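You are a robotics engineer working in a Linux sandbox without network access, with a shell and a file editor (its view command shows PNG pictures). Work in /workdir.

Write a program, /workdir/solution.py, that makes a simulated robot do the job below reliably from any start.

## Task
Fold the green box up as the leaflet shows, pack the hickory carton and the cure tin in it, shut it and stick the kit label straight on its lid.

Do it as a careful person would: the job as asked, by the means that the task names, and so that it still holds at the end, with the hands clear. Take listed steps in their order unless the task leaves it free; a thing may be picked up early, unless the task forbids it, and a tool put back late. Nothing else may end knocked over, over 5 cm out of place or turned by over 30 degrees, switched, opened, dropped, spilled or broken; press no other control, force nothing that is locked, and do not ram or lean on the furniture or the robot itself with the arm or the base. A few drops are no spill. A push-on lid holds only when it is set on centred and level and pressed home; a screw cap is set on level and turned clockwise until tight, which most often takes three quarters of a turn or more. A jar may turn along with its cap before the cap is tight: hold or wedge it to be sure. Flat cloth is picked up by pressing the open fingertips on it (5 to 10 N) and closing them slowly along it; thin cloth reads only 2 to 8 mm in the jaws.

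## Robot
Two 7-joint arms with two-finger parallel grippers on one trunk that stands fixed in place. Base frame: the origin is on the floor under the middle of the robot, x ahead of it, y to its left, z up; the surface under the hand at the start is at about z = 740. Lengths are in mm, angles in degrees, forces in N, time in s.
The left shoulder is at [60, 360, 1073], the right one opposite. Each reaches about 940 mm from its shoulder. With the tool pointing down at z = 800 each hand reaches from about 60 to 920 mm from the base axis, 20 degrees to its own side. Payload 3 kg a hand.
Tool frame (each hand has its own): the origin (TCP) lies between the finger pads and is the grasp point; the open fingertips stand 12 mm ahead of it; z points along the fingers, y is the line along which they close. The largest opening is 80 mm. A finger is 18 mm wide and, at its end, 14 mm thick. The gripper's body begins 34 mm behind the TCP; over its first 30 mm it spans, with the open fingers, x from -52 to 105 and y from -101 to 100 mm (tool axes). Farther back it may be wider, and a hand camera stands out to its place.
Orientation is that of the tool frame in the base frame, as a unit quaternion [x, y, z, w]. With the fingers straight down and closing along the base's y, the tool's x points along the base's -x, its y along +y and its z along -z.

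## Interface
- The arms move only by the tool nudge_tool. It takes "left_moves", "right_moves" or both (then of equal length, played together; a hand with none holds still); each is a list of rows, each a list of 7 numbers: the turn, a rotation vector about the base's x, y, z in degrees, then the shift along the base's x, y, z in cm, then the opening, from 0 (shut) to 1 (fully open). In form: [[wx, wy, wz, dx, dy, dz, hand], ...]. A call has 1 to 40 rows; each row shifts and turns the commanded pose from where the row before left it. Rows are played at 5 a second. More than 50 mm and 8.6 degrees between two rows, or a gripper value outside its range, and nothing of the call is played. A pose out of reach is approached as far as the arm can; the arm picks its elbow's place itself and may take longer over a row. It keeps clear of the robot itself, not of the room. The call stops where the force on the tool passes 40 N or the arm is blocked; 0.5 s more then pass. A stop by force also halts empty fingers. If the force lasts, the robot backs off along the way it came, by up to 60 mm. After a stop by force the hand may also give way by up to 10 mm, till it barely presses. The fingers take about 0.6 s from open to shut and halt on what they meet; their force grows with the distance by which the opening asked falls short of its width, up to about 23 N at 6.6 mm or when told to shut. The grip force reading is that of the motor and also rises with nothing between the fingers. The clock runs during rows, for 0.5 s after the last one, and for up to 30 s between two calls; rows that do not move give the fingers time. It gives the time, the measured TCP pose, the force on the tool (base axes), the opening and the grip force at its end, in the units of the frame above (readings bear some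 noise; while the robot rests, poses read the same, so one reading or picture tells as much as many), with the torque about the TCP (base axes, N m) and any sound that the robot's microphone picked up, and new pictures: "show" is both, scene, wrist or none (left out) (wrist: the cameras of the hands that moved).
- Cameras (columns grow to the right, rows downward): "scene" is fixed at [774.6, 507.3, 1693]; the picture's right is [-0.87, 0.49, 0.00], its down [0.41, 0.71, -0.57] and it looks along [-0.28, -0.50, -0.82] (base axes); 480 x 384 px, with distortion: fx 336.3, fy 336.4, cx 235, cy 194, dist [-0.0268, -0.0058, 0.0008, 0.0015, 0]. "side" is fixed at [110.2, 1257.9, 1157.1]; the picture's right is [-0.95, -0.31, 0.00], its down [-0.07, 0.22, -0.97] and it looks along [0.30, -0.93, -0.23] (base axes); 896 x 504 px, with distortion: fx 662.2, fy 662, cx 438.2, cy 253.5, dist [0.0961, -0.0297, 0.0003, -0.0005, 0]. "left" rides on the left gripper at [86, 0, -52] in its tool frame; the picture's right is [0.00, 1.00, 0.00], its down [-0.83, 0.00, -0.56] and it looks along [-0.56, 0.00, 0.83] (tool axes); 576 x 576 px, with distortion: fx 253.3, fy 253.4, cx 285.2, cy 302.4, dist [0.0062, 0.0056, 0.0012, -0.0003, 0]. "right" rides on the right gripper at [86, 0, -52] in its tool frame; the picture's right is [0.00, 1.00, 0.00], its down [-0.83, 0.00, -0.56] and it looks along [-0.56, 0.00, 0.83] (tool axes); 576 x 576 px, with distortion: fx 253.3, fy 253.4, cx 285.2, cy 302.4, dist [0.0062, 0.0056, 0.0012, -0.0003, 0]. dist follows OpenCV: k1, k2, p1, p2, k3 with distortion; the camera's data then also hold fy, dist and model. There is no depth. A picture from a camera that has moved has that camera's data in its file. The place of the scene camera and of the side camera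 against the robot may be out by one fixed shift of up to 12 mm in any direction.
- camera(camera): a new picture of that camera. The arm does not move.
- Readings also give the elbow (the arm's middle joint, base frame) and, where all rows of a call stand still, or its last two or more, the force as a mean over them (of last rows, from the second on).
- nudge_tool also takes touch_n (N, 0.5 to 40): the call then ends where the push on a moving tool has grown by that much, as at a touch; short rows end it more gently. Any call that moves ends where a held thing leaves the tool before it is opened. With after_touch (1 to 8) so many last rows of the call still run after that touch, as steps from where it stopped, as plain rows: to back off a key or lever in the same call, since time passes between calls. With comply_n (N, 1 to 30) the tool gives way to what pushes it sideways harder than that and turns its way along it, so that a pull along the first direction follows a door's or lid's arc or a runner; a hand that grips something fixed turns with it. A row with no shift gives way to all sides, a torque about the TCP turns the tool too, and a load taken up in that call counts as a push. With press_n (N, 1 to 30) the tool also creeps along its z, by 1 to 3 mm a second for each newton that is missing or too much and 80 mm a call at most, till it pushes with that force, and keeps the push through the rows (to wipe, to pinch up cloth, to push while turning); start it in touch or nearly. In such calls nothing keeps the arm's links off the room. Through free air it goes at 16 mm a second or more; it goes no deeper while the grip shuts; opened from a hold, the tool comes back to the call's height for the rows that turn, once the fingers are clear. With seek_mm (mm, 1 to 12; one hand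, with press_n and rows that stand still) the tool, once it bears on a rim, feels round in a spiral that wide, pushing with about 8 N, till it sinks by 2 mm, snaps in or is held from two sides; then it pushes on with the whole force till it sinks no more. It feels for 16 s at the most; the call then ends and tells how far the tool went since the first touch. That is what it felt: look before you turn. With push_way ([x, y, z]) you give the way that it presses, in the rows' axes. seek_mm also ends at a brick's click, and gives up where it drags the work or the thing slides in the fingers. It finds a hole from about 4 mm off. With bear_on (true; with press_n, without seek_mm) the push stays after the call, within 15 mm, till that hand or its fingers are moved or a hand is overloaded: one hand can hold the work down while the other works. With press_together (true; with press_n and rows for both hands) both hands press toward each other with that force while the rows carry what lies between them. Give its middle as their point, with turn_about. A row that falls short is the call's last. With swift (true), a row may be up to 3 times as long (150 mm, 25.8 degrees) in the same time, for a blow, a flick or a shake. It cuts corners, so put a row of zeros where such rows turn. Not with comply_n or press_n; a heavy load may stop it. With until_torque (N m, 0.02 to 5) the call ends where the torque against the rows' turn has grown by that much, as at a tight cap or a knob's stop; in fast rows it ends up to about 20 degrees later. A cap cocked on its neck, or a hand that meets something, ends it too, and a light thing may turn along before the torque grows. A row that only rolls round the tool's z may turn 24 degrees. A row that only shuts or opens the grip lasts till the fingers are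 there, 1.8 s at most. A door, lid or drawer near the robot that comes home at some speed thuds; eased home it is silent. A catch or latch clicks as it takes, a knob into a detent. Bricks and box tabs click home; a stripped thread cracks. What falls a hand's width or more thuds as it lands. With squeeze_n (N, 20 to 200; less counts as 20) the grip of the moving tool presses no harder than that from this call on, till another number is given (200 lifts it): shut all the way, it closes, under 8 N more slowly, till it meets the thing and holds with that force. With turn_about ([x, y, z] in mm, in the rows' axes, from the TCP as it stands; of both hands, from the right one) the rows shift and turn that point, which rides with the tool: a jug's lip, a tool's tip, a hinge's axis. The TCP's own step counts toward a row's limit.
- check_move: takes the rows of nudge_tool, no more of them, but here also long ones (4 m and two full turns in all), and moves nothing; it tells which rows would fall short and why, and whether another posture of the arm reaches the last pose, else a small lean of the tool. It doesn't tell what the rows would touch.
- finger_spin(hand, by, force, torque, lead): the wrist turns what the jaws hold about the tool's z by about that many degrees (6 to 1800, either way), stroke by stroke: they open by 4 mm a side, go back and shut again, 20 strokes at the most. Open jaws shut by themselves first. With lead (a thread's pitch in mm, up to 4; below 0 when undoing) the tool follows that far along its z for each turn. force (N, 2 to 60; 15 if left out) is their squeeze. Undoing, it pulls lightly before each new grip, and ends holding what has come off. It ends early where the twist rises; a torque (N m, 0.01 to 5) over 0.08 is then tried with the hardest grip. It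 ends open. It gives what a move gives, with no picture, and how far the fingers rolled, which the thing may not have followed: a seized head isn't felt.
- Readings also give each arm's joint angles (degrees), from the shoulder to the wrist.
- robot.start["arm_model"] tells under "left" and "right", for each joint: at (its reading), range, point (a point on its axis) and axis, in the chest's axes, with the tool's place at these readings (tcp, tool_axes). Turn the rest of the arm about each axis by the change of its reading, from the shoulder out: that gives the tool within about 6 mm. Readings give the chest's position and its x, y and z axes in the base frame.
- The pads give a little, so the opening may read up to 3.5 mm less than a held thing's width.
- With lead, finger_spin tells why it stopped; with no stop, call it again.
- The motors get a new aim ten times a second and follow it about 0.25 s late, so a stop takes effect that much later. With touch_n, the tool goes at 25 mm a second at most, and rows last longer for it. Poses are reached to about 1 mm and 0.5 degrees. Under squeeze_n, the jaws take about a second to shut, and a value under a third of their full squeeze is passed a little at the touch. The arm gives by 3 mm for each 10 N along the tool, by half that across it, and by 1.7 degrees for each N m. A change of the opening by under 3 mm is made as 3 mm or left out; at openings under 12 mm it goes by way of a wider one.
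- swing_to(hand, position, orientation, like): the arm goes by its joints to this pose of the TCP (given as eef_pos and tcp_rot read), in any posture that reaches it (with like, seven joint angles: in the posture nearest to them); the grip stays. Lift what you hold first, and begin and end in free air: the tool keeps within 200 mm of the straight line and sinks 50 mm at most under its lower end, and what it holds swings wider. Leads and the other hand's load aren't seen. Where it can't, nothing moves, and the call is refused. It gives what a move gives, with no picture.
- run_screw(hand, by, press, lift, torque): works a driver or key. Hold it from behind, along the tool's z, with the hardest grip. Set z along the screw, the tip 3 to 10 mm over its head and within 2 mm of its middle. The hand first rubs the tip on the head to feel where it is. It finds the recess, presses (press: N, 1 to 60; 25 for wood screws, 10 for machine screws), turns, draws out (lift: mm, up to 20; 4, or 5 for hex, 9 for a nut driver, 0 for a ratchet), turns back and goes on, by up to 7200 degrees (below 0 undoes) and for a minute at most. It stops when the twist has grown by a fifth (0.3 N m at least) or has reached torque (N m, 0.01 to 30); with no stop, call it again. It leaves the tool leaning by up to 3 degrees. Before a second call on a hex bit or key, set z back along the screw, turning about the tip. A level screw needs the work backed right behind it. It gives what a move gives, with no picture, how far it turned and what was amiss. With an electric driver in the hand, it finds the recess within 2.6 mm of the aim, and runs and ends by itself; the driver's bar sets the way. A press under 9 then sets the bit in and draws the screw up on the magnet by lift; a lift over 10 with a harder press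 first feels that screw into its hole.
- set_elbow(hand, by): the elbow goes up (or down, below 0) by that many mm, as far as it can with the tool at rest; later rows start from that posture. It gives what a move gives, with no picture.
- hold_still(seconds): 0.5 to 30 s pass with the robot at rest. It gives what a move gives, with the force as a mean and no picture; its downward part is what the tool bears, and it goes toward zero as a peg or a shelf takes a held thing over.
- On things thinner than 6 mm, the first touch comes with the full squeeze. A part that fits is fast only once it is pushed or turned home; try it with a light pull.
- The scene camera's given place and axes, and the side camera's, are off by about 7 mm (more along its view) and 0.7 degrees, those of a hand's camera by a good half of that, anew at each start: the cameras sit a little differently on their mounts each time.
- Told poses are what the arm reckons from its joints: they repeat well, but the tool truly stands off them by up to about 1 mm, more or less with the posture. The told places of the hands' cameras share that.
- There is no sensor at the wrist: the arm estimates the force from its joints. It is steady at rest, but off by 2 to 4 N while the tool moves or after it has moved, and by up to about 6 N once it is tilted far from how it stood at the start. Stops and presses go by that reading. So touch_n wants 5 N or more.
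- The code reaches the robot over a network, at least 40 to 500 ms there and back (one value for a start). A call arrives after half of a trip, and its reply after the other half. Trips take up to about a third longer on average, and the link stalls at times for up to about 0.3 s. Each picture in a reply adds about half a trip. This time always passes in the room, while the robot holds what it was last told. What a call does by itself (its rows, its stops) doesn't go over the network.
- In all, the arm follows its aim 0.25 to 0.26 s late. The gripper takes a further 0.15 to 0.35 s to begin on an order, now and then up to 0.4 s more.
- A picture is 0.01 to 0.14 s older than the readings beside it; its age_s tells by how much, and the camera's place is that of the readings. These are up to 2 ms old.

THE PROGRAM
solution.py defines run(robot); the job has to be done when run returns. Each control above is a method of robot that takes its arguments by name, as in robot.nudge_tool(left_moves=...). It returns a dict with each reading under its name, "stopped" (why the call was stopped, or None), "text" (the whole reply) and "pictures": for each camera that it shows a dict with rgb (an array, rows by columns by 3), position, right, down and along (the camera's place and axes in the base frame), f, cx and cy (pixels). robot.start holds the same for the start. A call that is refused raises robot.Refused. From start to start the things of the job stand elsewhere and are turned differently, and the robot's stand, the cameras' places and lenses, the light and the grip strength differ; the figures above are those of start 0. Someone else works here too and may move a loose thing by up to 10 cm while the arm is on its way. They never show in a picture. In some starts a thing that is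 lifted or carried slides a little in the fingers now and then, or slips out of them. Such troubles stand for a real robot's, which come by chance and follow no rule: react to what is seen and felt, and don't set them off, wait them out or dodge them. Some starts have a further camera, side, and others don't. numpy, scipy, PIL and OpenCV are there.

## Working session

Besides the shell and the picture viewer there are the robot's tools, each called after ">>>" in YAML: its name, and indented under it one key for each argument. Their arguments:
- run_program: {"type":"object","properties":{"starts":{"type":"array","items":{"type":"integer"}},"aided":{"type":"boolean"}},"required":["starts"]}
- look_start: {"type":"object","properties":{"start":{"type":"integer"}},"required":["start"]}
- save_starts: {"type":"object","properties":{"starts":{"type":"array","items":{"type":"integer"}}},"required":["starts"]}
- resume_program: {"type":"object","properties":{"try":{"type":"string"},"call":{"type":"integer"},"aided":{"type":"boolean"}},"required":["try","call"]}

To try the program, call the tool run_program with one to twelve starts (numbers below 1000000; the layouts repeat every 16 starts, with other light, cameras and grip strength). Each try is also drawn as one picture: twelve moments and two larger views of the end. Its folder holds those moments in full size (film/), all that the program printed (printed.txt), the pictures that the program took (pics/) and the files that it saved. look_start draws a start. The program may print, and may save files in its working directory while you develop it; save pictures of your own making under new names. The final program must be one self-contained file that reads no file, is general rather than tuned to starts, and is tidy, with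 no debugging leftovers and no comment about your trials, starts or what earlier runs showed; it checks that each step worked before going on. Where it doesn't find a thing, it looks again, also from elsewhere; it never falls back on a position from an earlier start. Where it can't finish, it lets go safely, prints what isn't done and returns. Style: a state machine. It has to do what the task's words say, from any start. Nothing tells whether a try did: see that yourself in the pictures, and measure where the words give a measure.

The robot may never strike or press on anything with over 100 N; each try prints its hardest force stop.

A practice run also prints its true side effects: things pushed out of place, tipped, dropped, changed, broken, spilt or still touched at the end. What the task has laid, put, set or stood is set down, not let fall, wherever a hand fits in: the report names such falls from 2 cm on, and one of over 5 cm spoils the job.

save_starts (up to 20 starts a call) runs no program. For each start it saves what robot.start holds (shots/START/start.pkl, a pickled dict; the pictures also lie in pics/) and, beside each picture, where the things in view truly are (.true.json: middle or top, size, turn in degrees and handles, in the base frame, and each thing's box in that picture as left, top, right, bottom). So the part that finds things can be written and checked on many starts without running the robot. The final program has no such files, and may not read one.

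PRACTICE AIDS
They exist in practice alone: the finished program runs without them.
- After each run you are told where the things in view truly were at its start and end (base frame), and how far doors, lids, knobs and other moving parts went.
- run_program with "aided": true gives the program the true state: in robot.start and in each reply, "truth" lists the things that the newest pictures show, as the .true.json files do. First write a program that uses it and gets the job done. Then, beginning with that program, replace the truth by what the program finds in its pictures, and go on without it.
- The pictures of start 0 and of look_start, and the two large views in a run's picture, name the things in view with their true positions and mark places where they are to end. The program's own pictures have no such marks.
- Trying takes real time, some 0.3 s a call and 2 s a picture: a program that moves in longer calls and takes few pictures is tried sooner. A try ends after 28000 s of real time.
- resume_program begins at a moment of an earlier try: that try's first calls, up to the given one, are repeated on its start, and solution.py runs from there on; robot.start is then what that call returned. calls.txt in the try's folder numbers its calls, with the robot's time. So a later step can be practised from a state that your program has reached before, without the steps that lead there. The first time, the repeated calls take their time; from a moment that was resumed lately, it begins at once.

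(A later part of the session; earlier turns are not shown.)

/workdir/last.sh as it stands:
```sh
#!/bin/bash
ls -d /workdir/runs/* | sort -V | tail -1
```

```bash
cd /workdir; wc -l src/*.py dev/*.py; cat mk.sh; cat sm.sh; cat lg.sh
```

```text
   233 src/a_core.py
   215 src/b_model.py
   428 src/c_vision.py
   134 src/d_plan.py
   436 src/e_folds.py
   498 src/f_job.py
   107 dev/dbg.py
    68 dev/dry.py
    18 dev/e1.py
    25 dev/e10.py
    15 dev/e11.py
    18 dev/e12.py
    16 dev/e13.py
    15 dev/e14.py
    16 dev/e15.py
     8 dev/e16.py
    13 dev/e17.py
    15 dev/e18.py
    17 dev/e2.py
    24 dev/e3.py
    22 dev/e4.py
     6 dev/e5.py
    17 dev/e6.py
    16 dev/e7.py
    19 dev/e8.py
    15 dev/e9.py
     7 dev/ed.py
    10 dev/hl.py
    14 dev/hyp.py
     4 dev/k2.py
   111 dev/kin.py
   118 dev/lib.py
    31 dev/lk.py
    19 dev/mont.py
    24 dev/off.py
    12 dev/part.py
    20 dev/rect.py
    98 dev/s1.py
    88 dev/s2.py
    95 dev/s3.py
    11 dev/s4.py
     4 dev/st.py
    29 dev/stub.py
    14 dev/truth.py
    11 dev/undef.py
    14 dev/x.py
     6 dev/x1.py
    10 dev/x2.py
     8 dev/x3.py
    15 dev/x_check.py
    13 dev/x_lay.py
    14 dev/x_peel.py
     6 dev/x_shut.py
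    18 dev/x_spike.py
     9 dev/x_survey.py
  3247 total
#!/bin/bash
# mk.sh [CHEAT=1] [STOP_AT=name] [FIRST=name] [MAX_TROUBLE=n] [BLOB=path] [X=extra.py]
cd /workdir; CHEAT=0; STOP_AT=; FIRST=; MAX_TROUBLE=99; BLOB=/dev/null; X=/dev/null
for a in "$@"; do eval "$a"; done
{ cat src/*.py; echo; echo "CHEAT=$CHEAT; STOP_AT='$STOP_AT'; FIRST='$FIRST'; MAX_TROUBLE=$MAX_TROUBLE; BLOB='$(cat $BLOB)'"; cat $X dev/dbg.py; } > solution.py
python3 -m py_compile solution.py && python3 dev/undef.py && echo built
#!/bin/bash
# sm.sh run-number: short summary of each start
for R in /workdir/runs/$1_start*; do echo "== $(basename $R)"
grep -E '^(STATE|TROUBLE|RESULT|FINISHED|Not done|Traceback|letting)|STOP|out of reach|Error' $R/log.txt | grep -v 'held thing left the tool.*##' | sed -E 's/ \(the readings are from after.*measured one//; s/; the commanded pose is now the measured one//; s/ J\[[^]]*\]\[[^]]*\]//; s/, approached as far as the arm can//' | awk '/^STATE/{if($2==p){n++}else{if(p)printf "%s%s%s ", p, s, (n>1?"x" n:""); p=$2; s=$3; n=1}; next} {if(p)printf "%s%s%s", p, s, (n>1?"x" n:""); p=""; print ""; printf "%s ", substr($0,1,'${W:-230}')} END{print ""}'
done
#!/bin/bash
# lg.sh [dir-or-start] [from to]: without a range, only the main lines
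R=$(/workdir/last.sh); if [ -n "$1" ] && [ "$1" != . ]; then R=$(ls -d /workdir/runs/*start$1 /workdir/runs/*start$1_* /workdir/runs/$1* 2>/dev/null | sort -V | tail -1); fi; echo $R
if [ -n "$2" ]; then awk -v a=$2 -v b=$3 '/^  #/{n=substr($1,2)+0} n>=a && n<=b' $R/log.txt | sed -E 's/ \(the readings are from after.*measured one//' | cut -c1-${W:-210}
else grep -E '^[^ ]|^  [^#]|STOP|\|\|' $R/log.txt | grep -vE '^ITEM.*err\[-?[0-2]\.. -?[0-2]\.. -?[0-2]\..\]' | sed -E 's/ \(the readings are from after.*measured one//; s/ cpu[0-9.]+//' | awk '/^STATE/{printf "%s%s ", $2, $3; next} {print}' | cut -c1-${W:-210}; fi
grep -v "^$" $R/printed.txt | grep -vE "^(STATE|LOOK|  #|END|TROUBLE|RESULT|FINISHED|ITEM)" | tail -5
```

```bash
cd /workdir; cat src/a_core.py
```

```text
"""Fold a roll-end mailer box, pack it, shut it and label it with two arms.

Lengths are in mm and angles in degrees. Heights count from the table top. The box frame has its
origin in the middle of the floor, u to the right, v toward the lid and z up.
"""
from collections import Counter, namedtuple
from itertools import product

import cv2
import numpy as np
from scipy import ndimage
from scipy.spatial.transform import Rotation

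TABLE_Z = 740.0
LEFT, RIGHT = -1, 1
SIDES = (LEFT, RIGHT)
HAND = {LEFT: "left", RIGHT: "right"}
SHOULDER = {side: np.array([60.0, -360.0 * side]) for side in SIDES}
X, Y, Z = np.eye(3)


class Trouble(Exception):
    """A step did not go as planned; it may be tried again."""


# ---------------------------------------------------------------- geometry

def vec(*values):
    return np.array(values, float)


def sin(angle):
    return np.sin(np.radians(angle))


def cos(angle):
    return np.cos(np.radians(angle))


def wrap(angle, period=360):
    return (angle + period / 2) % period - period / 2


def unit(v):
    return v / np.maximum(np.linalg.norm(v, axis=-1, keepdims=True), 1e-9)


def rot(axis, angle):
    return Rotation.from_rotvec(axis * angle, degrees=True)


def placed(pose, points):
    """Points of the frame pose = (x, y, yaw) in table coordinates."""
    return rot(Z, pose[2]).apply(points) + vec(pose[0], pose[1], 0)


def local(pose, points):
    """Table points in the frame pose = (x, y, yaw)."""
    return rot(Z, -pose[2]).apply(points - vec(pose[0], pose[1], 0))


def upright(heading):
    """Fingers straight down, the hand camera standing out toward heading (0 is +x or +u)."""
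    return rot(Z, heading) * rot(X, 180)


TABLE = vec(0, 0, 0)
OUTWARD = upright(0)       # right hand: camera away from the box, jaws along v
FORWARD = upright(-90)     # camera before the box, jaws along u

# A waypoint: the middle of the fingertips, the tool's turn and the jaw gap. None keeps the last.
Way = namedtuple("Way", "tip turn gap", defaults=(None, None, None))
STILL = Way()


def way(tip, turn, gap=None, spot=(0, 0, 0)):
    """The waypoint that puts spot (tool axes, from the middle of the fingertips) at tip."""
    return Way(vec(*tip) - turn.apply(spot), turn, gap)


def jaws(gap):
    return Way(gap=gap)


def moved(w, *shift):
    return w._replace(tip=w.tip + vec(*shift))


def drawn_back(w, distance):
    return w._replace(tip=w.tip - w.turn.apply(Z) * distance)


def swung(w, pivot, axis, angle):
    turn = rot(axis, angle)
    return Way(pivot + turn.apply(w.tip - pivot), turn * w.turn, w.gap)


def straightened(turn):
    """The nearest turn with the fingers straight down."""
    axis = turn.apply(Z)
    return rot(unit(np.cross(axis, -Z)), np.degrees(np.arccos(np.clip(-axis[2], -1, 1)))) * turn


def cornered(turn, toward):
    """Tilts the tool slightly, so that only the fingertips' corner on that side can touch the table."""
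    x, y, _ = np.sign(turn.inv().apply(toward))
    return turn * rot(vec(y, -x, 0), 1.8)


def mirrored(side, w):
    """Waypoints are written for the right side of the box; this gives them for either side."""
    if side == RIGHT or w.tip is None:
        return w
    turn = np.diag([-1, 1, 1]) @ w.turn.as_matrix() @ np.diag([1, -1, 1])
    return Way(w.tip * vec(-1, 1, 1), Rotation.from_matrix(turn), w.gap)


# ---------------------------------------------------------------- arms

class Arms:
    """Both arms, moved through waypoints that are given in self.frame."""

    TIP = 12.0  # the fingertips stand this far ahead of the tool's origin
    UPPER_ARM_ROLL = 8.0

    def __init__(self, robot):
        self.robot = robot
        self.reading = robot.start
        self.frame = TABLE
        self.asked_gap = {side: min(80.0, self.gap(side)) for side in SIDES}
        self.aim = dict.fromkeys(SIDES)
        self.clicks = 0

    def gap(self, side):
        return self.reading[HAND[side] + "_finger_gap"]

    def force(self, side):
        return rot(Z, -self.frame[2]).apply(self.reading[HAND[side] + "_force"])

    def on_table(self, side):
        turn = Rotation.from_quat(self.reading[HAND[side] + "_tcp_rot"])
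        tip = vec(*self.reading[HAND[side] + "_eef_pos"]) + turn.apply(Z) * self.TIP - Z * TABLE_Z
        return Way(tip, turn, self.gap(side))

    def at(self, side):
        """Where the hand is, as a waypoint."""
        tip, turn, _ = self.on_table(side)
        return Way(local(self.frame, tip), rot(Z, -self.frame[2]) * turn)

    def _rows(self, paths, step, angle, loaded):
        """Rows for each hand, and the waypoint in table coordinates at which each ends."""
        now = {}
        for side in paths:
            start = self.aim[side] if loaded and self.aim[side] else self.on_table(side)
            now[side] = start._replace(gap=self.asked_gap[side])
        rows = {side: [] for side in paths}
        for index in range(max(map(len, paths.values()))):
            legs, count = {}, 1
            for side, path in paths.items():
                w, old = path[min(index, len(path) - 1)], now[side]
                new = now[side] = Way(
                    old.tip if w.tip is None else placed(self.frame, w.tip),
                    old.turn if w.turn is None else rot(Z, self.frame[2]) * w.turn,
                    old.gap if w.gap is None else float(np.clip(w.gap, 0, 80)))
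                shift = new.tip - old.tip - (new.turn.apply(Z) - old.turn.apply(Z)) * self.TIP
                twist = (new.turn * old.turn.inv()).as_rotvec(degrees=True)
                legs[side] = np.r_[twist, shift / 10]
                count = max(count, int(np.ceil(max(np.linalg.norm(shift) / step,
                                                   np.linalg.norm(twist) / angle))))
            for side, leg in legs.items():
                rows[side] += [[*map(float, leg / count), now[side].gap / 80]] * count
        return rows, now

    def both(self, paths, step=30, angle=7, loaded=False, giving=False, **options):
        """Play {side: waypoints} together. Gives True where the move ended at an asked touch.

        A loaded hand goes on from its last aim, not from where the load has pushed it. What is
        giving may collapse in the jaws, which ends the move early but is no trouble.
        """
        rows, ends = self._rows(paths, step, angle, loaded)
        total = len(next(iter(rows.values())))
        self.aim.update(dict.fromkeys(paths))
        for first in range(0, total, 40):
            part = {HAND[side] + "_moves": r[first:first + 40] for side, r in rows.items()}
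            extra = {k: v for k, v in options.items() if k != "show" or first + 40 >= total}
            try:
                self.reading = self.robot.nudge_tool(**part, **extra)
            except self.robot.Refused as refusal:
                raise Trouble(f"move refused: {refusal}") from refusal
            for side in paths:
                self.asked_gap[side] = 80 * part[HAND[side] + "_moves"][-1][6]
            self.clicks += self.reading["text"].count("click")
            stopped = self.reading["stopped"]
            if stopped and ("as much as was asked" in stopped or giving and "left the tool" in stopped):
                return True
            if stopped:
                raise Trouble(stopped)
            if "out of reach" in self.reading["text"]:
                if max(np.linalg.norm(self.on_table(side).tip - ends[side].tip) for side in paths) > 12:
                    raise Trouble("out of reach")
                return False
        if "press_n" not in options:
            self.aim.update(ends)
        return False

    def one(self, side, path, **options):
        return self.both({side: path}, **options)

    def sided(self, side, path, **options):
        """Play a path that is written for the right hand with either hand, mirrored."""
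        return self.one(side, [mirrored(side, w) for w in path], **options)

    def ease_in(self, side, path):
        """Go slowly where nothing should be in the way."""
        if self.one(side, path, step=5, touch_n=10):
            raise Trouble(f"the {HAND[side]} hand has met something")

    def press(self, side, force, rows=4, path=(), **options):
        self.one(side, [*path] + [STILL] * rows, press_n=force, push_way=[0, 0, -1], **options)

    def unwind(self, side, slack=20):
        """In free air: where the upper arm or the wrist has left its usual posture, bring it back."""
        hand = HAND[side]
        angles, (x, y, z) = self.reading[hand + "_joint angles"], self.reading[hand + "_eef_pos"]
        if abs(angles[2] - self.UPPER_ARM_ROLL) > slack or abs(angles[4]) > 100 or angles[5] < 0:
            bearing = side * np.degrees(np.arctan2(y - SHOULDER[side][1], x - SHOULDER[side][0]))
            like = [bearing - self.UPPER_ARM_ROLL, 10, self.UPPER_ARM_ROLL, angles[3], 0, 50, angles[6]]
            try:
                self.reading = self.robot.swing_to(hand=hand, position=[x, y, z], like=list(map(float, like)),
                                                   orientation=self.reading[hand + "_tcp_rot"])
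            except self.robot.Refused:
                return
            self.aim[side] = None
```

```bash
cd /workdir; cat src/b_model.py
```

```text
# ---------------------------------------------------------------- the box

CARD = 3.0
HALF_U, HALF_V = 108.2, 66.6   # the floor's creases
WALL_U = 105.0                 # the ears' creases, and the middle of a rolled side wall
WALL_HEIGHT = 65.0
LID_U, LID_LENGTH = 97.0, 129.4

# name: parent, a point on the crease, the way from the crease into the panel, outline when flat
MIDDLE_PANELS = {
    "floor": (None, (0, 0), (0, 1), [(108.2, -66.6), (108.2, 66.6)]),
    "front": ("floor", (0, -66.6), (0, -1), [(105, -131.6), (105, -66.6)]),
    "back": ("floor", (0, 66.6), (0, 1), [(105, 66.6), (105, 131.6)]),
    "lid": ("back", (0, 131.6), (0, 1), [(97, 131.6), (97, 261)]),
    "tuck": ("lid", (0, 261), (0, 1), [(92, 261), (92, 303), (85, 314.5), (73, 319.8)]),
}
SIDE_PANELS = {
    "outer": ("floor", (108.2, 0), (1, 0), [(108.2, -67.5), (173.3, -67.5), (173.3, 67.5), (108.2, 67.5)]),
    "rim": ("outer", (173.3, 0), (1, 0), [(173.3, -63), (180.1, -63), (180.1, 63), (173.3, 63)]),
    "inner": ("rim", (180.1, 0), (1, 0), [(180.1, -63), (243, -60.4), (243, 60.4), (180.1, 63)]),
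    "front ear": ("front", (105, 0), (1, 0), [(105, -129.3), (142, -126.6), (167, -113.5), (167, -70), (105, -70)]),
    "back ear": ("back", (105, 0), (1, 0), [(105, 70), (167, 70), (167, 113.5), (142, 126.6), (105, 129.3)]),
    "wing": ("lid", (97, 0), (1, 0), [(97, 133.5), (113, 139), (130, 153), (153, 189), (153, 235), (97, 254.7)]),
}


class Panel:
    """A convex piece of the blank, with points along its outline."""

    def __init__(self, parent, crease, outward, outline):
        self.parent = parent
        self.pivot = vec(*crease, CARD / 2)
        self.axis = np.cross(vec(*outward, 0), Z)
        self.corners = np.array([(u, v, CARD / 2) for u, v in outline])
        self.rim, self.rim_out, self.normals = outline_points(self.corners)
        self.rim_along = np.cross(Z, self.rim_out)
        self.offsets = np.sum(self.normals * self.corners, axis=1)


def outline_points(corners, spacing=7):
    """Points along a level anticlockwise outline, their outward normals, and the sides' normals."""
    sides = np.roll(corners, -1, axis=0) - corners
    normals = unit(np.cross(sides, Z))
    points, outs = [], []
    for corner, side, normal in zip(corners, sides, normals):
        count = max(1, int(np.linalg.norm(side) / spacing))
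        points += [corner + side * (k + 0.5) / count for k in range(count)]
        outs += [normal] * count
    return np.array(points), np.array(outs), normals


def build_panels():
    def flipped(outline):
        return [(-u, v) for u, v in reversed(outline)]

    panels = {name: Panel(parent, crease, outward, half + flipped(half))
              for name, (parent, crease, outward, half) in MIDDLE_PANELS.items()}
    for side in SIDES:
        for name, (parent, (u, v), _, outline) in SIDE_PANELS.items():
            panels[name, side] = Panel(parent if parent in MIDDLE_PANELS else (parent, side), (side * u, v),
                                       (side, 0), outline if side == RIGHT else flipped(outline))
    return panels


PANELS = build_panels()
SLOT = {name: 3 + k for k, name in enumerate(list(PANELS)[1:])}
RIM_OWNER = np.concatenate([np.full(len(panel.rim), SLOT.get(name, 0)) for name, panel in PANELS.items()])
LARGE_CREASES = ["front", "back", "lid", "tuck", ("outer", LEFT), ("outer", RIGHT)]


def fold_matrix(axis, angle):
    cross = np.array([[0, -axis[2], axis[1]], [axis[2], 0, -axis[0]], [-axis[1], axis[0], 0]])
    return np.eye(3) + sin(angle) * cross + (1 - cos(angle)) * cross @ cross


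class Box:
    """The box as a vector: x, y, yaw and the fold angle of each crease."""

    def __init__(self, state):
        self.state = np.array(state, float)
        self.last_seen = self.state.copy()
        self.firm = set()  # creases that the rolled walls have locked square

    @classmethod
    def flat(cls, pose):
        return cls(np.r_[pose, np.zeros(len(SLOT))])

    @property
    def pose(self):
        return self.state[:3]

    def __getitem__(self, crease):
        return self.state[SLOT[crease]]

    def __setitem__(self, crease, angle):
        self.state[SLOT[crease]] = angle

    def lock(self, side):
        self.firm |= {"front", "back"} | {(name, side) for name in SIDE_PANELS if name != "wing"}
        for crease in self.firm:
            self[crease] = 90

    def frames(self):
        """For each panel, the turn and shift that take it from the flat blank to its place."""
        frames = {}
        for name, panel in PANELS.items():
            if panel.parent is None:
                frames[name] = fold_matrix(Z, self.state[2]), vec(*self.state[:2], 0)
            else:
                turn, shift = frames[panel.parent]
                fold = fold_matrix(panel.axis, self[name])
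                frames[name] = turn @ fold, shift + turn @ (panel.pivot - fold @ panel.pivot)
        return frames

    @property
    def lid_slope(self):
        """The lid's angle over the table: 0 when flat behind the box, 180 when shut."""
        return self["back"] + self["lid"]

    def hulls(self):
        return [PANELS[name].corners @ turn.T + shift for name, (turn, shift) in self.frames().items()]

    def rims(self, eye):
        """Outline points of the faces that are turned to the eye, their normals and tangents."""
        points, outs, tangents = [], [], []
        for name, (turn, shift) in self.frames().items():
            panel = PANELS[name]
            facing = np.clip((eye - shift) @ turn[:, 2] / 20, -1, 1)
            points.append(panel.rim @ turn.T + shift + turn[:, 2] * facing * CARD / 2)
            outs.append(panel.rim_out @ turn.T)
            tangents.append(panel.rim_along @ turn.T)
        return np.vstack(points), np.vstack(outs), np.vstack(tangents)

    def contrast(self, view, points, outs, tangents):
        """The image to search, the points with no card behind them, and those with card far behind."""
        distance = np.linalg.norm(points - view.eye, axis=1)
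        across = unit(np.cross(points - view.eye, tangents))
        across *= (np.sign(np.sum(across * outs, axis=1)) * np.maximum(distance / 100, 4))[:, None]
        shows = self.depth(view.eye, unit(points - outs - view.eye)) > distance - 5
        beyond = self.depth(view.eye, unit(points + across - view.eye))
        return view.greenness, shows & np.isinf(beyond), shows & (beyond > distance + 10)

    def depth(self, eye, rays):
        """How far each ray goes before it meets the card."""
        nearest = np.full(len(rays), np.inf)
        for name, (turn, shift) in self.frames().items():
            panel = PANELS[name]
            origin, along = (eye - shift) @ turn, rays @ turn
            slope = np.where(np.abs(along[:, 2]) < 1e-6, 1e-6, along[:, 2])
            for face in (0, CARD):
                reach = (face - origin[2]) / slope
                spots = origin + along * reach[:, None]
                inside = (spots @ panel.normals.T < panel.offsets + 1.3).all(axis=1)
                nearest = np.where(inside & (reach > 0), np.minimum(nearest, reach), nearest)
        return nearest


# ---------------------------------------------------------------- the other things

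def block(xs, ys, zs):
    return np.array([(x, y, z) for x in xs for y in ys for z in zs], float)


def slab(length, width, bottom, top):
    return block((-length / 2, length / 2), (-width / 2, width / 2), (bottom, top))


def is_pink(view):
    red, green, blue = np.moveaxis(view.rgb, 2, 0)
    return (red - green > 4 + 0.07 * red) & (blue - green > -0.25 * (red - green)) & (green > 0.4 * red)


def is_orange(view):
    red, green, blue = np.moveaxis(view.rgb, 2, 0)
    return (red - blue > 6 + 0.3 * red) & (np.abs((red + blue) / 2 - green) < 0.25 * (red - blue))


Item = namedtuple("Item", "name size colour")
CARTON = Item("hickory carton", (110, 52, 21), is_orange)
TIN = Item("cure tin", (90, 54, 21), is_pink)
ITEMS = (CARTON, TIN)

# How an item lies: its pose, and its length, width and height that way up.
Lie = namedtuple("Lie", "pose size")

LABEL_WIDTH, LABEL_LENGTH = 76.0, 114.0
FEEDER_HEIGHT = 75.0
FEEDER = block((-60, 60), (-33, 85), (0, FEEDER_HEIGHT))  # in the label's frame; the label juts out toward -y


class Label:
    """The label on a plane, given by its turn and origin: x, y, yaw and height. Its long side is its own y."""

    CORNERS = block((-1, 1), (-1, 1), [0])[[0, 2, 3, 1]] * vec(LABEL_WIDTH, LABEL_LENGTH, 0) / 2
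    RIM, OUTS, _ = outline_points(CORNERS, 4)

    def __init__(self, pose, height, plane=(Rotation.identity(), 0)):
        self.state = np.r_[pose, height]
        self.plane = plane

    @property
    def pose(self):
        return self.state[:3]

    def rims(self, _eye):
        turn, origin = self.plane
        points, outs = placed(self.pose, self.RIM) + Z * self.state[3], rot(Z, self.state[2]).apply(self.OUTS)
        return turn.apply(points) + origin, turn.apply(outs), turn.apply(np.cross(Z, outs))

    def contrast(self, view, points, outs, _tangents):
        beside = view.sample(view.light, view.project(points + 8 * outs)[None])[0]
        dark = beside < 0.6 * view.table_light
        return view.light, dark, np.zeros_like(dark)
```

```bash
cd /workdir; cat src/c_vision.py
```

```text
# ---------------------------------------------------------------- pictures

def hand_hulls(gap):
    """Convex parts of a hand, in tool axes from the middle of the fingertips."""
    hulls = [block((-31, 31), (-101, 101), (-112, -45)), block((-52, -31), (-17, 17), (-112, -54)),
             block((-50, 50), (-50, 50), (-290, -112)), block((80, 106), (-14, 14), (-80, -50)),
             block((31, 86), (-7, 7), (-100, -75))]
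    for side in (-1, 1):
        inner = side * gap / 2
        hulls.append(block((-9, 9), (inner, inner + side * 14), (-20, 0)))
        hulls.append(np.vstack([block((-9, 9), (inner, inner + side * 15), [-18]),
                                block((-11, 11), (inner, inner + side * 28), [-46])]))
    return hulls


class View:
    """One picture of a hand camera. mount is that camera's turn and shift from its told place."""

    def __init__(self, arms, side, mount):
        shot = arms.reading["pictures"][HAND[side]]
        self.side, self.mount = side, mount
        self.told_eye = vec(*shot["position"]) - Z * TABLE_Z
        self.told_axes = np.array([shot["right"], shot["down"], shot["along"]]).T
        self.focal = vec(shot["f"], shot.get("fy", shot["f"]))
        self.centre = vec(shot["cx"], shot["cy"])
        self.distortion = shot.get("dist", [0] * 5)
        rgb = cv2.GaussianBlur(np.asarray(shot["rgb"], np.float32), (0, 0), 0.7)
        self.size = rgb.shape[:2]
        self.hidden = self._robot_mask(arms)
        self.rgb, self.table_light = self._balanced(rgb)
        red, green, blue = np.moveaxis(self.rgb, 2, 0)
        self.light = self.rgb.mean(axis=2)
        self.greenness = green - (red + blue) / 2
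        self.green = (green - np.maximum(red, blue) > 3 + 0.12 * green) & ~self.hidden

    def _robot_mask(self, arms):
        hulls = []
        for side in SIDES:
            tip, turn, gap = arms.on_table(side)
            parts = [turn.apply(hull) + tip for hull in hand_hulls(gap)]
            if side == self.side:
                hulls += parts[-4:]
            else:
                wrist, elbow = tip - turn.apply(Z) * 230, vec(*arms.reading[HAND[side] + "_elbow"]) - Z * TABLE_Z
                cube = block(*[(-65, 65)] * 3)
                hulls += parts + [cube + spot for spot in np.linspace(wrist, elbow, 6)]
        mask = cv2.dilate(self.paint(hulls), np.ones((15, 15), np.uint8)) > 0
        mask[int(self.centre[1] + 0.8 * self.focal[1]):] = True
        return mask

    def _balanced(self, rgb):
        """The picture with its colour cast taken out, so that the table is grey, and how light that is."""
        pixels = rgb[::4, ::4][~self.hidden[::4, ::4]]
        top = pixels.max(axis=1)
        grey = pixels[(np.ptp(pixels, axis=1) < 0.2 * top) & (top > 60) & (top < 245)]
        if len(grey) < 200:
            return rgb, 200.0
        cast = np.median(grey / grey.mean(axis=1, keepdims=True), axis=0).astype(np.float32)
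        return rgb / cast, float(np.percentile(grey.mean(axis=1), 60))

    @property
    def eye(self):
        return self.told_eye + self.told_axes @ self.mount[3:]

    def project(self, points, limit=1.9):
        """Pixels of table points; those too far off the axis give NaN."""
        axes = self.told_axes @ Rotation.from_rotvec(self.mount[:3], degrees=True).as_matrix()
        seen = (points - self.eye) @ axes
        x, y = np.moveaxis(seen[..., :2] / np.maximum(seen[..., 2:], 1e-3), -1, 0)
        square = np.minimum(x * x + y * y, 4.0)
        k1, k2, p1, p2, k3 = self.distortion
        gain = 1 + square * (k1 + square * (k2 + square * k3))
        gain = np.where((seen[..., 2] > 5) & (np.hypot(x, y) < limit), gain, np.nan)
        bent = np.stack([x * gain + 2 * p1 * x * y + p2 * (square + 2 * x * x),
                         y * gain + 2 * p2 * x * y + p1 * (square + 2 * y * y)], axis=-1)
        return bent * self.focal + self.centre

    def over_table(self, edge):
        """The pixels that do not look past the table's near edge."""
        spots = (np.dstack(np.meshgrid(*map(np.arange, self.size[::-1]))) - self.centre) / self.focal
        rays = np.dstack([spots, np.ones(self.size)]) @ self.told_axes.T
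        return (rays[..., 2] < 0) & ((edge + 8 - self.eye[0]) * rays[..., 2] > -self.eye[2] * rays[..., 0])

    def outline(self, points, outs, tangents):
        """Pixels of outline points, and the outline's outward normals in the picture."""
        pixels = self.project(points)
        normals = unit(self.project(points + tangents) - pixels)[:, ::-1] * vec(1, -1)
        return pixels, normals * np.sign(np.sum(normals * (self.project(points + outs) - pixels), axis=1))[:, None]

    def paint(self, hulls, shrink=1):
        """A mask of convex bodies, at 1/shrink of the picture's size."""
        mask = np.zeros((self.size[0] // shrink, self.size[1] // shrink), np.uint8)
        pixels = (self.project(np.vstack(hulls), limit=8) + 0.5) / shrink - 0.5
        for part in np.split(pixels, np.cumsum([len(hull) for hull in hulls])[:-1]):
            part = part[np.isfinite(part[:, 0])]
            if len(part) > 2:
                cv2.fillConvexPoly(mask, cv2.convexHull((part * 16).astype(np.int32)), 1, shift=4)
        return mask

    def sample(self, image, pixels):
        """Values of an image at pixels; NaN outside the picture and behind the robot."""
        spots = np.nan_to_num(pixels, nan=-9).astype(np.float32)
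        known = np.where(self.hidden, np.nan, image).astype(np.float32)
        return cv2.remap(known, spots, None, cv2.INTER_LINEAR, borderValue=np.nan)


class Plan:
    """A grid over the table, on which pictures are laid out as seen from above."""

    CELL = 4.0
    xs, ys = np.arange(100, 1100, CELL), np.arange(-800, 900, CELL)

    @classmethod
    def layers(cls, views, feature, height):
        grid = np.stack(np.meshgrid(cls.xs, cls.ys, [height], indexing="ij"), axis=-1)[:, :, 0]
        return np.array([view.sample(feature(view), view.project(grid)) for view in views])

    @classmethod
    def votes(cls, views, feature, height):
        """From -1 where no view shows the feature to 1 where all do; 0 where none sees the spot."""
        layers = 2 * cls.layers(views, feature, height) - 1
        return (np.nansum(layers, axis=0) / np.maximum(np.isfinite(layers).sum(axis=0), 1)).astype(np.float32)

    @classmethod
    def stencil(cls, hulls, yaw, radius):
        size = int(radius / cls.CELL)
        mask = np.zeros((2 * size + 1, 2 * size + 1), np.uint8)
        for hull in hulls:
            cells = rot(Z, yaw).apply(hull)[:, 1::-1] / cls.CELL + size
            cv2.fillConvexPoly(mask, cv2.convexHull((cells * 16).astype(np.int32)), 1, shift=4)
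        return mask.astype(np.float32)

    @classmethod
    def cover(cls, hulls):
        """The cells under convex bodies."""
        mask = np.zeros((len(cls.xs), len(cls.ys)), np.uint8)
        for hull in hulls:
            cells = (hull[:, 1::-1] - (cls.ys[0], cls.xs[0])) / cls.CELL
            cv2.fillConvexPoly(mask, cv2.convexHull((cells * 16).astype(np.int32)), 1, shift=4)
        return mask > 0

    @classmethod
    def best_pose(cls, score, yaws):
        """The pose with the highest value among the maps score(yaw), and that value."""
        best = (-np.inf, None)
        for yaw in yaws:
            values = score(yaw)
            i, j = np.unravel_index(np.argmax(values), values.shape)
            if values[i, j] > best[0]:
                best = (values[i, j], vec(cls.xs[i], cls.ys[j], yaw))
        return best[::-1]


def correlate(image, stencil):
    return cv2.filter2D(image, -1, stencil, borderType=cv2.BORDER_CONSTANT)


# ---------------------------------------------------------------- fitting shapes to pictures

def edge_offsets(view, image, pixels, normals, reach, falling):
    """How far out along each normal the best edge lies, and how steep it is.

    Where falling is set, only a fall of the image's value toward the outside counts.
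    """
    steps = np.arange(-reach - 1, reach + 1.1, 0.5)
    line = pixels[:, None] + normals[:, None] * steps[:, None]
    beside = normals[:, None, ::-1] * vec(1.5, -1.5)
    profile = np.mean([view.sample(image, line + k * beside) for k in (-1, 0, 1)], axis=0)
    fall = (profile[:, :-2] - profile[:, 2:])
    fall = np.where(falling[:, None], fall, np.abs(fall))
    seen = np.isfinite(fall).all(axis=1)
    fall = np.nan_to_num(fall)
    peak = 1 + np.argmax((fall * (1 - 0.5 * (steps[1:-1] / reach) ** 2))[:, 1:-1], axis=1)
    before, top, after = (fall[np.arange(len(fall)), peak + k] for k in (-1, 0, 1))
    fine = np.clip((after - before) / np.maximum(2 * (2 * top - before - after), 1e-3), -1, 1)
    return steps[peak + 1] + 0.5 * fine, np.where(seen, top, np.nan)


def find_edges(shape, view, reach):
    """Match the shape's outline to a view: chosen points, their normals, targets and weights."""
    points, outs, tangents = shape.rims(view.eye)
    pixels, normals = view.outline(points, outs, tangents)
    image, clear, faint = shape.contrast(view, points, outs, tangents)
    chosen = np.flatnonzero((clear | faint) & np.isfinite(normals[:, 0]))
    if len(chosen) == 0:
        return chosen, np.zeros((0, 2)), np.zeros((0, 2)), np.zeros(0)
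    pixels, normals, clear = pixels[chosen], normals[chosen], clear[chosen]
    offsets, steepness = edge_offsets(view, image, pixels, normals, reach, clear)
    weights = np.clip(steepness / 3 - 0.5, 0, 1) * np.where(clear, 1, 0.4)
    seen = np.isfinite(weights)
    return chosen[seen], normals[seen], (pixels + normals * offsets[:, None])[seen], weights[seen]


def fit_edges(shape, views, spread, reaches=(8, 5, 3, 3), mounts=()):
    """Move the shape's outline onto the edges in the views; spread is how unsure its state is.

    The camera mounts that are given are fitted along. Returns the share of edge points that agree.
    """
    free = np.flatnonzero(spread)
    knobs = [(shape.state, k) for k in free] + [(mount, k) for mount in mounts for k in range(6)]
    doubt = np.r_[spread[free], np.tile([0.5, 0.5, 0.5, 4, 4, 4], len(mounts))]
    prior = np.r_[shape.state[free], np.zeros(6 * len(mounts))]

    def misses(matches):
        return np.concatenate([np.sum(normals * (view.project(shape.rims(view.eye)[0][chosen]) - targets), axis=1)
                               for view, (chosen, normals, targets, _) in zip(views, matches)])

    for reach in reaches:
        matches = [find_edges(shape, view, reach) for view in views]
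        weights = np.concatenate([match[3] for match in matches])
        miss = np.nan_to_num(misses(matches))
        if len(miss) < 12:
            return 0.0
        slopes = []
        for values, k in knobs:
            values[k] += 0.1
            slopes.append(np.nan_to_num(misses(matches) - miss) / 0.1)
            values[k] -= 0.1
        slopes, change = np.array(slopes).T, np.zeros(len(knobs))
        drift = prior - [values[k] for values, k in knobs]
        for scale in np.geomspace(reach / 2, max(0.7, reach / 6), 6):
            trust = weights / (1 + ((miss + slopes @ change) / scale) ** 2) ** 2
            change = np.linalg.solve(slopes.T @ (slopes * trust[:, None]) + np.diag(4 / doubt ** 2),
                                     4 * drift / doubt ** 2 - slopes.T @ (trust * miss))
        for (values, k), delta in zip(knobs, change):
            values[k] += delta
    return float(np.mean((np.abs(miss + slopes @ change) < 1.5) & (weights > 0.1)))


def mismatch_with(views, feature, shrink=3):
    """A function that tells how badly convex bodies cover a feature: 0 is best, 1 is worst."""
    def small(mask):
        return cv2.resize(mask.astype(np.float32), None, fx=1 / shrink, fy=1 / shrink, interpolation=cv2.INTER_AREA)

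    wanted = [(small(feature(view) & ~view.hidden), small(~view.hidden)) for view in views]

    def mismatch(hulls):
        shared = either = 1e-6
        for view, (mask, known) in zip(views, wanted):
            painted = view.paint(hulls, shrink) * known
            shared += np.minimum(painted, mask).sum()
            either += np.maximum(painted, mask).sum()
        return 1 - shared / either

    return mismatch


def descend(cost, state, steps, rounds=4):
    """Lower cost() by changing state in place, one entry at a time, in steps that shrink."""
    best = cost()
    for scale in 0.5 ** np.arange(rounds):
        for _ in range(4):
            before = best
            for k in np.flatnonzero(steps):
                for step in (steps[k] * scale, -steps[k] * scale):
                    while True:
                        state[k] += step
                        value = cost()
                        if value > best - 1e-5:
                            state[k] -= step
                            break
                        best = value
            if best == before:
                break
    return best


def find_blank(views):
    """The flat blank, searched for all over the table; None if it is not there."""
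    votes = Plan.votes(views, lambda view: view.green, CARD)
    hulls = Box.flat(TABLE).hulls()
    pose, score = Plan.best_pose(lambda yaw: correlate(votes, Plan.stencil(hulls, yaw, 340)), range(-180, 180, 4))
    return Box.flat(pose) if score > 0.5 * Plan.stencil(hulls, 0, 340).sum() else None


def edge_support(box, views, crease):
    """How much steeper the pictures are along a panel's outline than beside it."""
    total = 0.0
    for view in views:
        points, outs, tangents = box.rims(view.eye)
        own = RIM_OWNER == SLOT[crease]
        points, outs, tangents = points[own], outs[own], tangents[own]
        image, clear, faint = box.contrast(view, points, outs, tangents)
        pixels, normals = view.outline(points, outs, tangents)
        shows = (clear | faint) & np.isfinite(normals[:, 0])
        if shows.any():
            steepness = edge_offsets(view, image, pixels[shows], normals[shows], 1, clear[shows])[1]
            total += np.nansum(np.clip(steepness / 5, 0, 1) - 0.5)
    return total


def follow_box(box, views, worked):
    """Bring the box up to date from the views. Returns the share of its outline that they confirm.

    The box holds what the last move should have made of it. The creases in worked may stand at any
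    angle, and the move may also have failed and left all as it was last seen.
    """
    mismatch = mismatch_with(views, lambda view: view.green)
    loose = np.array([crease not in box.firm for crease in SLOT])
    spread = np.r_[10, 10, 5, 5.0 * loose]

    def cost():
        return mismatch(box.hulls())

    def scan(crease, step):
        costs = {}
        for angle in np.arange(-42 * (crease == "lid" or crease[0] == "front ear"), 111, step):
            box[crease] = angle
            costs[angle] = cost() - 5e-4 * edge_support(box, views, crease) * (step < 5)
        box[crease] = min(costs, key=costs.get)

    def settle():
        descend(cost, box.state, (16, 16, 6), 3)
        for crease in worked:
            scan(crease, 6)
        descend(cost, box.state, np.r_[4, 4, 2, 4.0 * loose * [crease in LARGE_CREASES for crease in SLOT]], 2)
        fit_edges(box, views, spread, (6, 4))
        for crease in worked:
            if crease not in LARGE_CREASES:
                scan(crease, 3)
        return fit_edges(box, views, spread, (4, 3, 3))

    expected = box.state.copy()
    agreement = settle()
    if agreement < 0.55:
        box.state[:] = expected
        costs = {}
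        for offset in block(range(-120, 121, 40), range(-120, 121, 40), range(-45, 46, 15)):
            box.state[:3] = expected[:3] + offset
            costs[tuple(box.pose)] = cost()
        box.state[:3] = min(costs, key=costs.get)
        agreement = settle()
    if worked:
        done, merit = box.state.copy(), agreement - cost()
        box.state[3:] = np.where(loose, box.last_seen[3:], 90)
        if (undone := settle()) - cost() > merit + 0.03:
            agreement = undone
        else:
            box.state[:] = done
    if agreement > 0.5:
        box.last_seen = box.state.copy()
    else:
        box.state[:] = expected
    return agreement


def is_bare_table(view):
    slope = np.hypot(*np.gradient(np.log(cv2.GaussianBlur(view.light, (0, 0), 1.2) + 10)))
    smooth = cv2.dilate(slope, np.ones((3, 3), np.uint8)) < 0.035
    return smooth & (np.ptp(view.rgb, axis=2) < 6 + 0.1 * view.light) & (view.light > 0.42 * view.table_light)


def find_table_edge(views):
    """The x of the table's near edge."""
    votes = Plan.votes(views, lambda view: is_bare_table(view) | view.green, 0)
    profile = votes[:, np.abs(Plan.ys - 100) < 450].mean(axis=1)
    rise = np.convolve(profile, np.r_[np.ones(12), -np.ones(12)], "same")
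    return float(Plan.xs[12 + np.argmax(rise[12:len(rise) // 2])]) - Plan.CELL


def find_label(views, edge):
    """The label on its dark feeder; None if it is not there."""
    def stencil(yaw):
        label = Plan.stencil([slab(LABEL_WIDTH - 8, LABEL_LENGTH - 8, 0, 0)], yaw, 120)
        rest = Plan.stencil([FEEDER], yaw, 120) * (1 - Plan.stencil([slab(LABEL_WIDTH, LABEL_LENGTH, 0, 0)], yaw, 120))
        return (rest / rest.sum() - label / label.sum()) / 2

    votes = Plan.votes(views, lambda view: (view.light < 0.6 * view.table_light) & ~view.green, FEEDER_HEIGHT)
    votes[Plan.xs < edge] = -1
    pose, score = Plan.best_pose(lambda yaw: correlate(votes, stencil(yaw)), range(-180, 180, 5))
    if score < 0.6:
        return None
    label = Label(pose, FEEDER_HEIGHT)
    return label if fit_edges(label, views, vec(8, 8, 5, 2), (6, 4, 3, 3)) > 0.6 else None


def find_item(item, views, edge, base=0.0):
    """How the item lies on the table, flat or on its side; None if it is not seen."""
    def stencil(size, yaw):
        top = Plan.stencil([slab(size[0], size[1], 0, 0)], yaw, 110)
        ring = Plan.stencil([slab(size[0] + 44, size[1] + 44, 0, 0)], yaw, 110) - top
        return (top / top.sum() - ring / ring.sum()) / 2

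    length, width, height = item.size
    coloured, found = {view: item.colour(view) & view.over_table(edge) for view in views}, []
    for size in ((length, width, height), (length, height, width)):
        votes = Plan.votes(views, coloured.get, base + size[2])
        pose, score = Plan.best_pose(lambda yaw: correlate(votes, stencil(size, yaw)), range(-90, 90, 10))
        if score < 0.45:
            continue
        near = [placed(pose, slab(size[0] + 50, size[1] + 50, base, base + 60))]
        mismatch = mismatch_with(views, lambda view: solid(coloured[view]) & (view.paint(near) > 0), 1)
        shape = slab(size[0], size[1], base, base + size[2])
        found.append((descend(lambda: mismatch([placed(pose, shape)]), pose, (3, 3, 4), 3), Lie(pose, size)))
    worst, lie = min(found, key=lambda entry: entry[0], default=(1, None))
    return lie if worst < 0.4 else None


def lies_in_box(item, views, pose):
    """Whether the item shows in the open box at this pose, and nowhere on or beside its walls."""
    inside = near = 0
    for view in views:
        coloured = ndimage.binary_opening(item.colour(view) & view.over_table(pose[0] - 80) & ~view.hidden)
        inside += (coloured * view.paint([placed(pose, slab(2 * WALL_U, 2 * HALF_V, 0, 56))])).sum()
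        near += (coloured * view.paint([placed(pose, slab(2 * WALL_U + 30, 2 * HALF_V + 30, 0, 100))])).sum()
    return inside > max(400, 0.9 * near)


def solid(mask):
    """The mask with the print on a thing filled in."""
    return ndimage.binary_fill_holes(cv2.morphologyEx(mask.astype(np.uint8), cv2.MORPH_CLOSE, np.ones((5, 5), np.uint8)))


class Room:
    """How far each spot is from the nearest thing that stands up from the table, or from what was not seen."""

    def __init__(self, views, edge, low_things, tall_things):
        bare = (np.nan_to_num(Plan.layers(views, is_bare_table, 0)) > 0.9).any(axis=0)
        bare |= ndimage.binary_dilation(Plan.cover(low_things), iterations=5)
        bare[Plan.xs < edge + 20] = True
        taken = ndimage.binary_opening(~bare, np.ones((2, 2))) | Plan.cover(tall_things)
        self.distance = (ndimage.distance_transform_edt(~taken) - ndimage.distance_transform_edt(taken)) * Plan.CELL

    def clearance(self, points):
        cells = (points[..., :2] - (Plan.xs[0], Plan.ys[0])) / Plan.CELL
        return ndimage.map_coordinates(self.distance, np.moveaxis(cells, -1, 0), order=1, mode="nearest")
```

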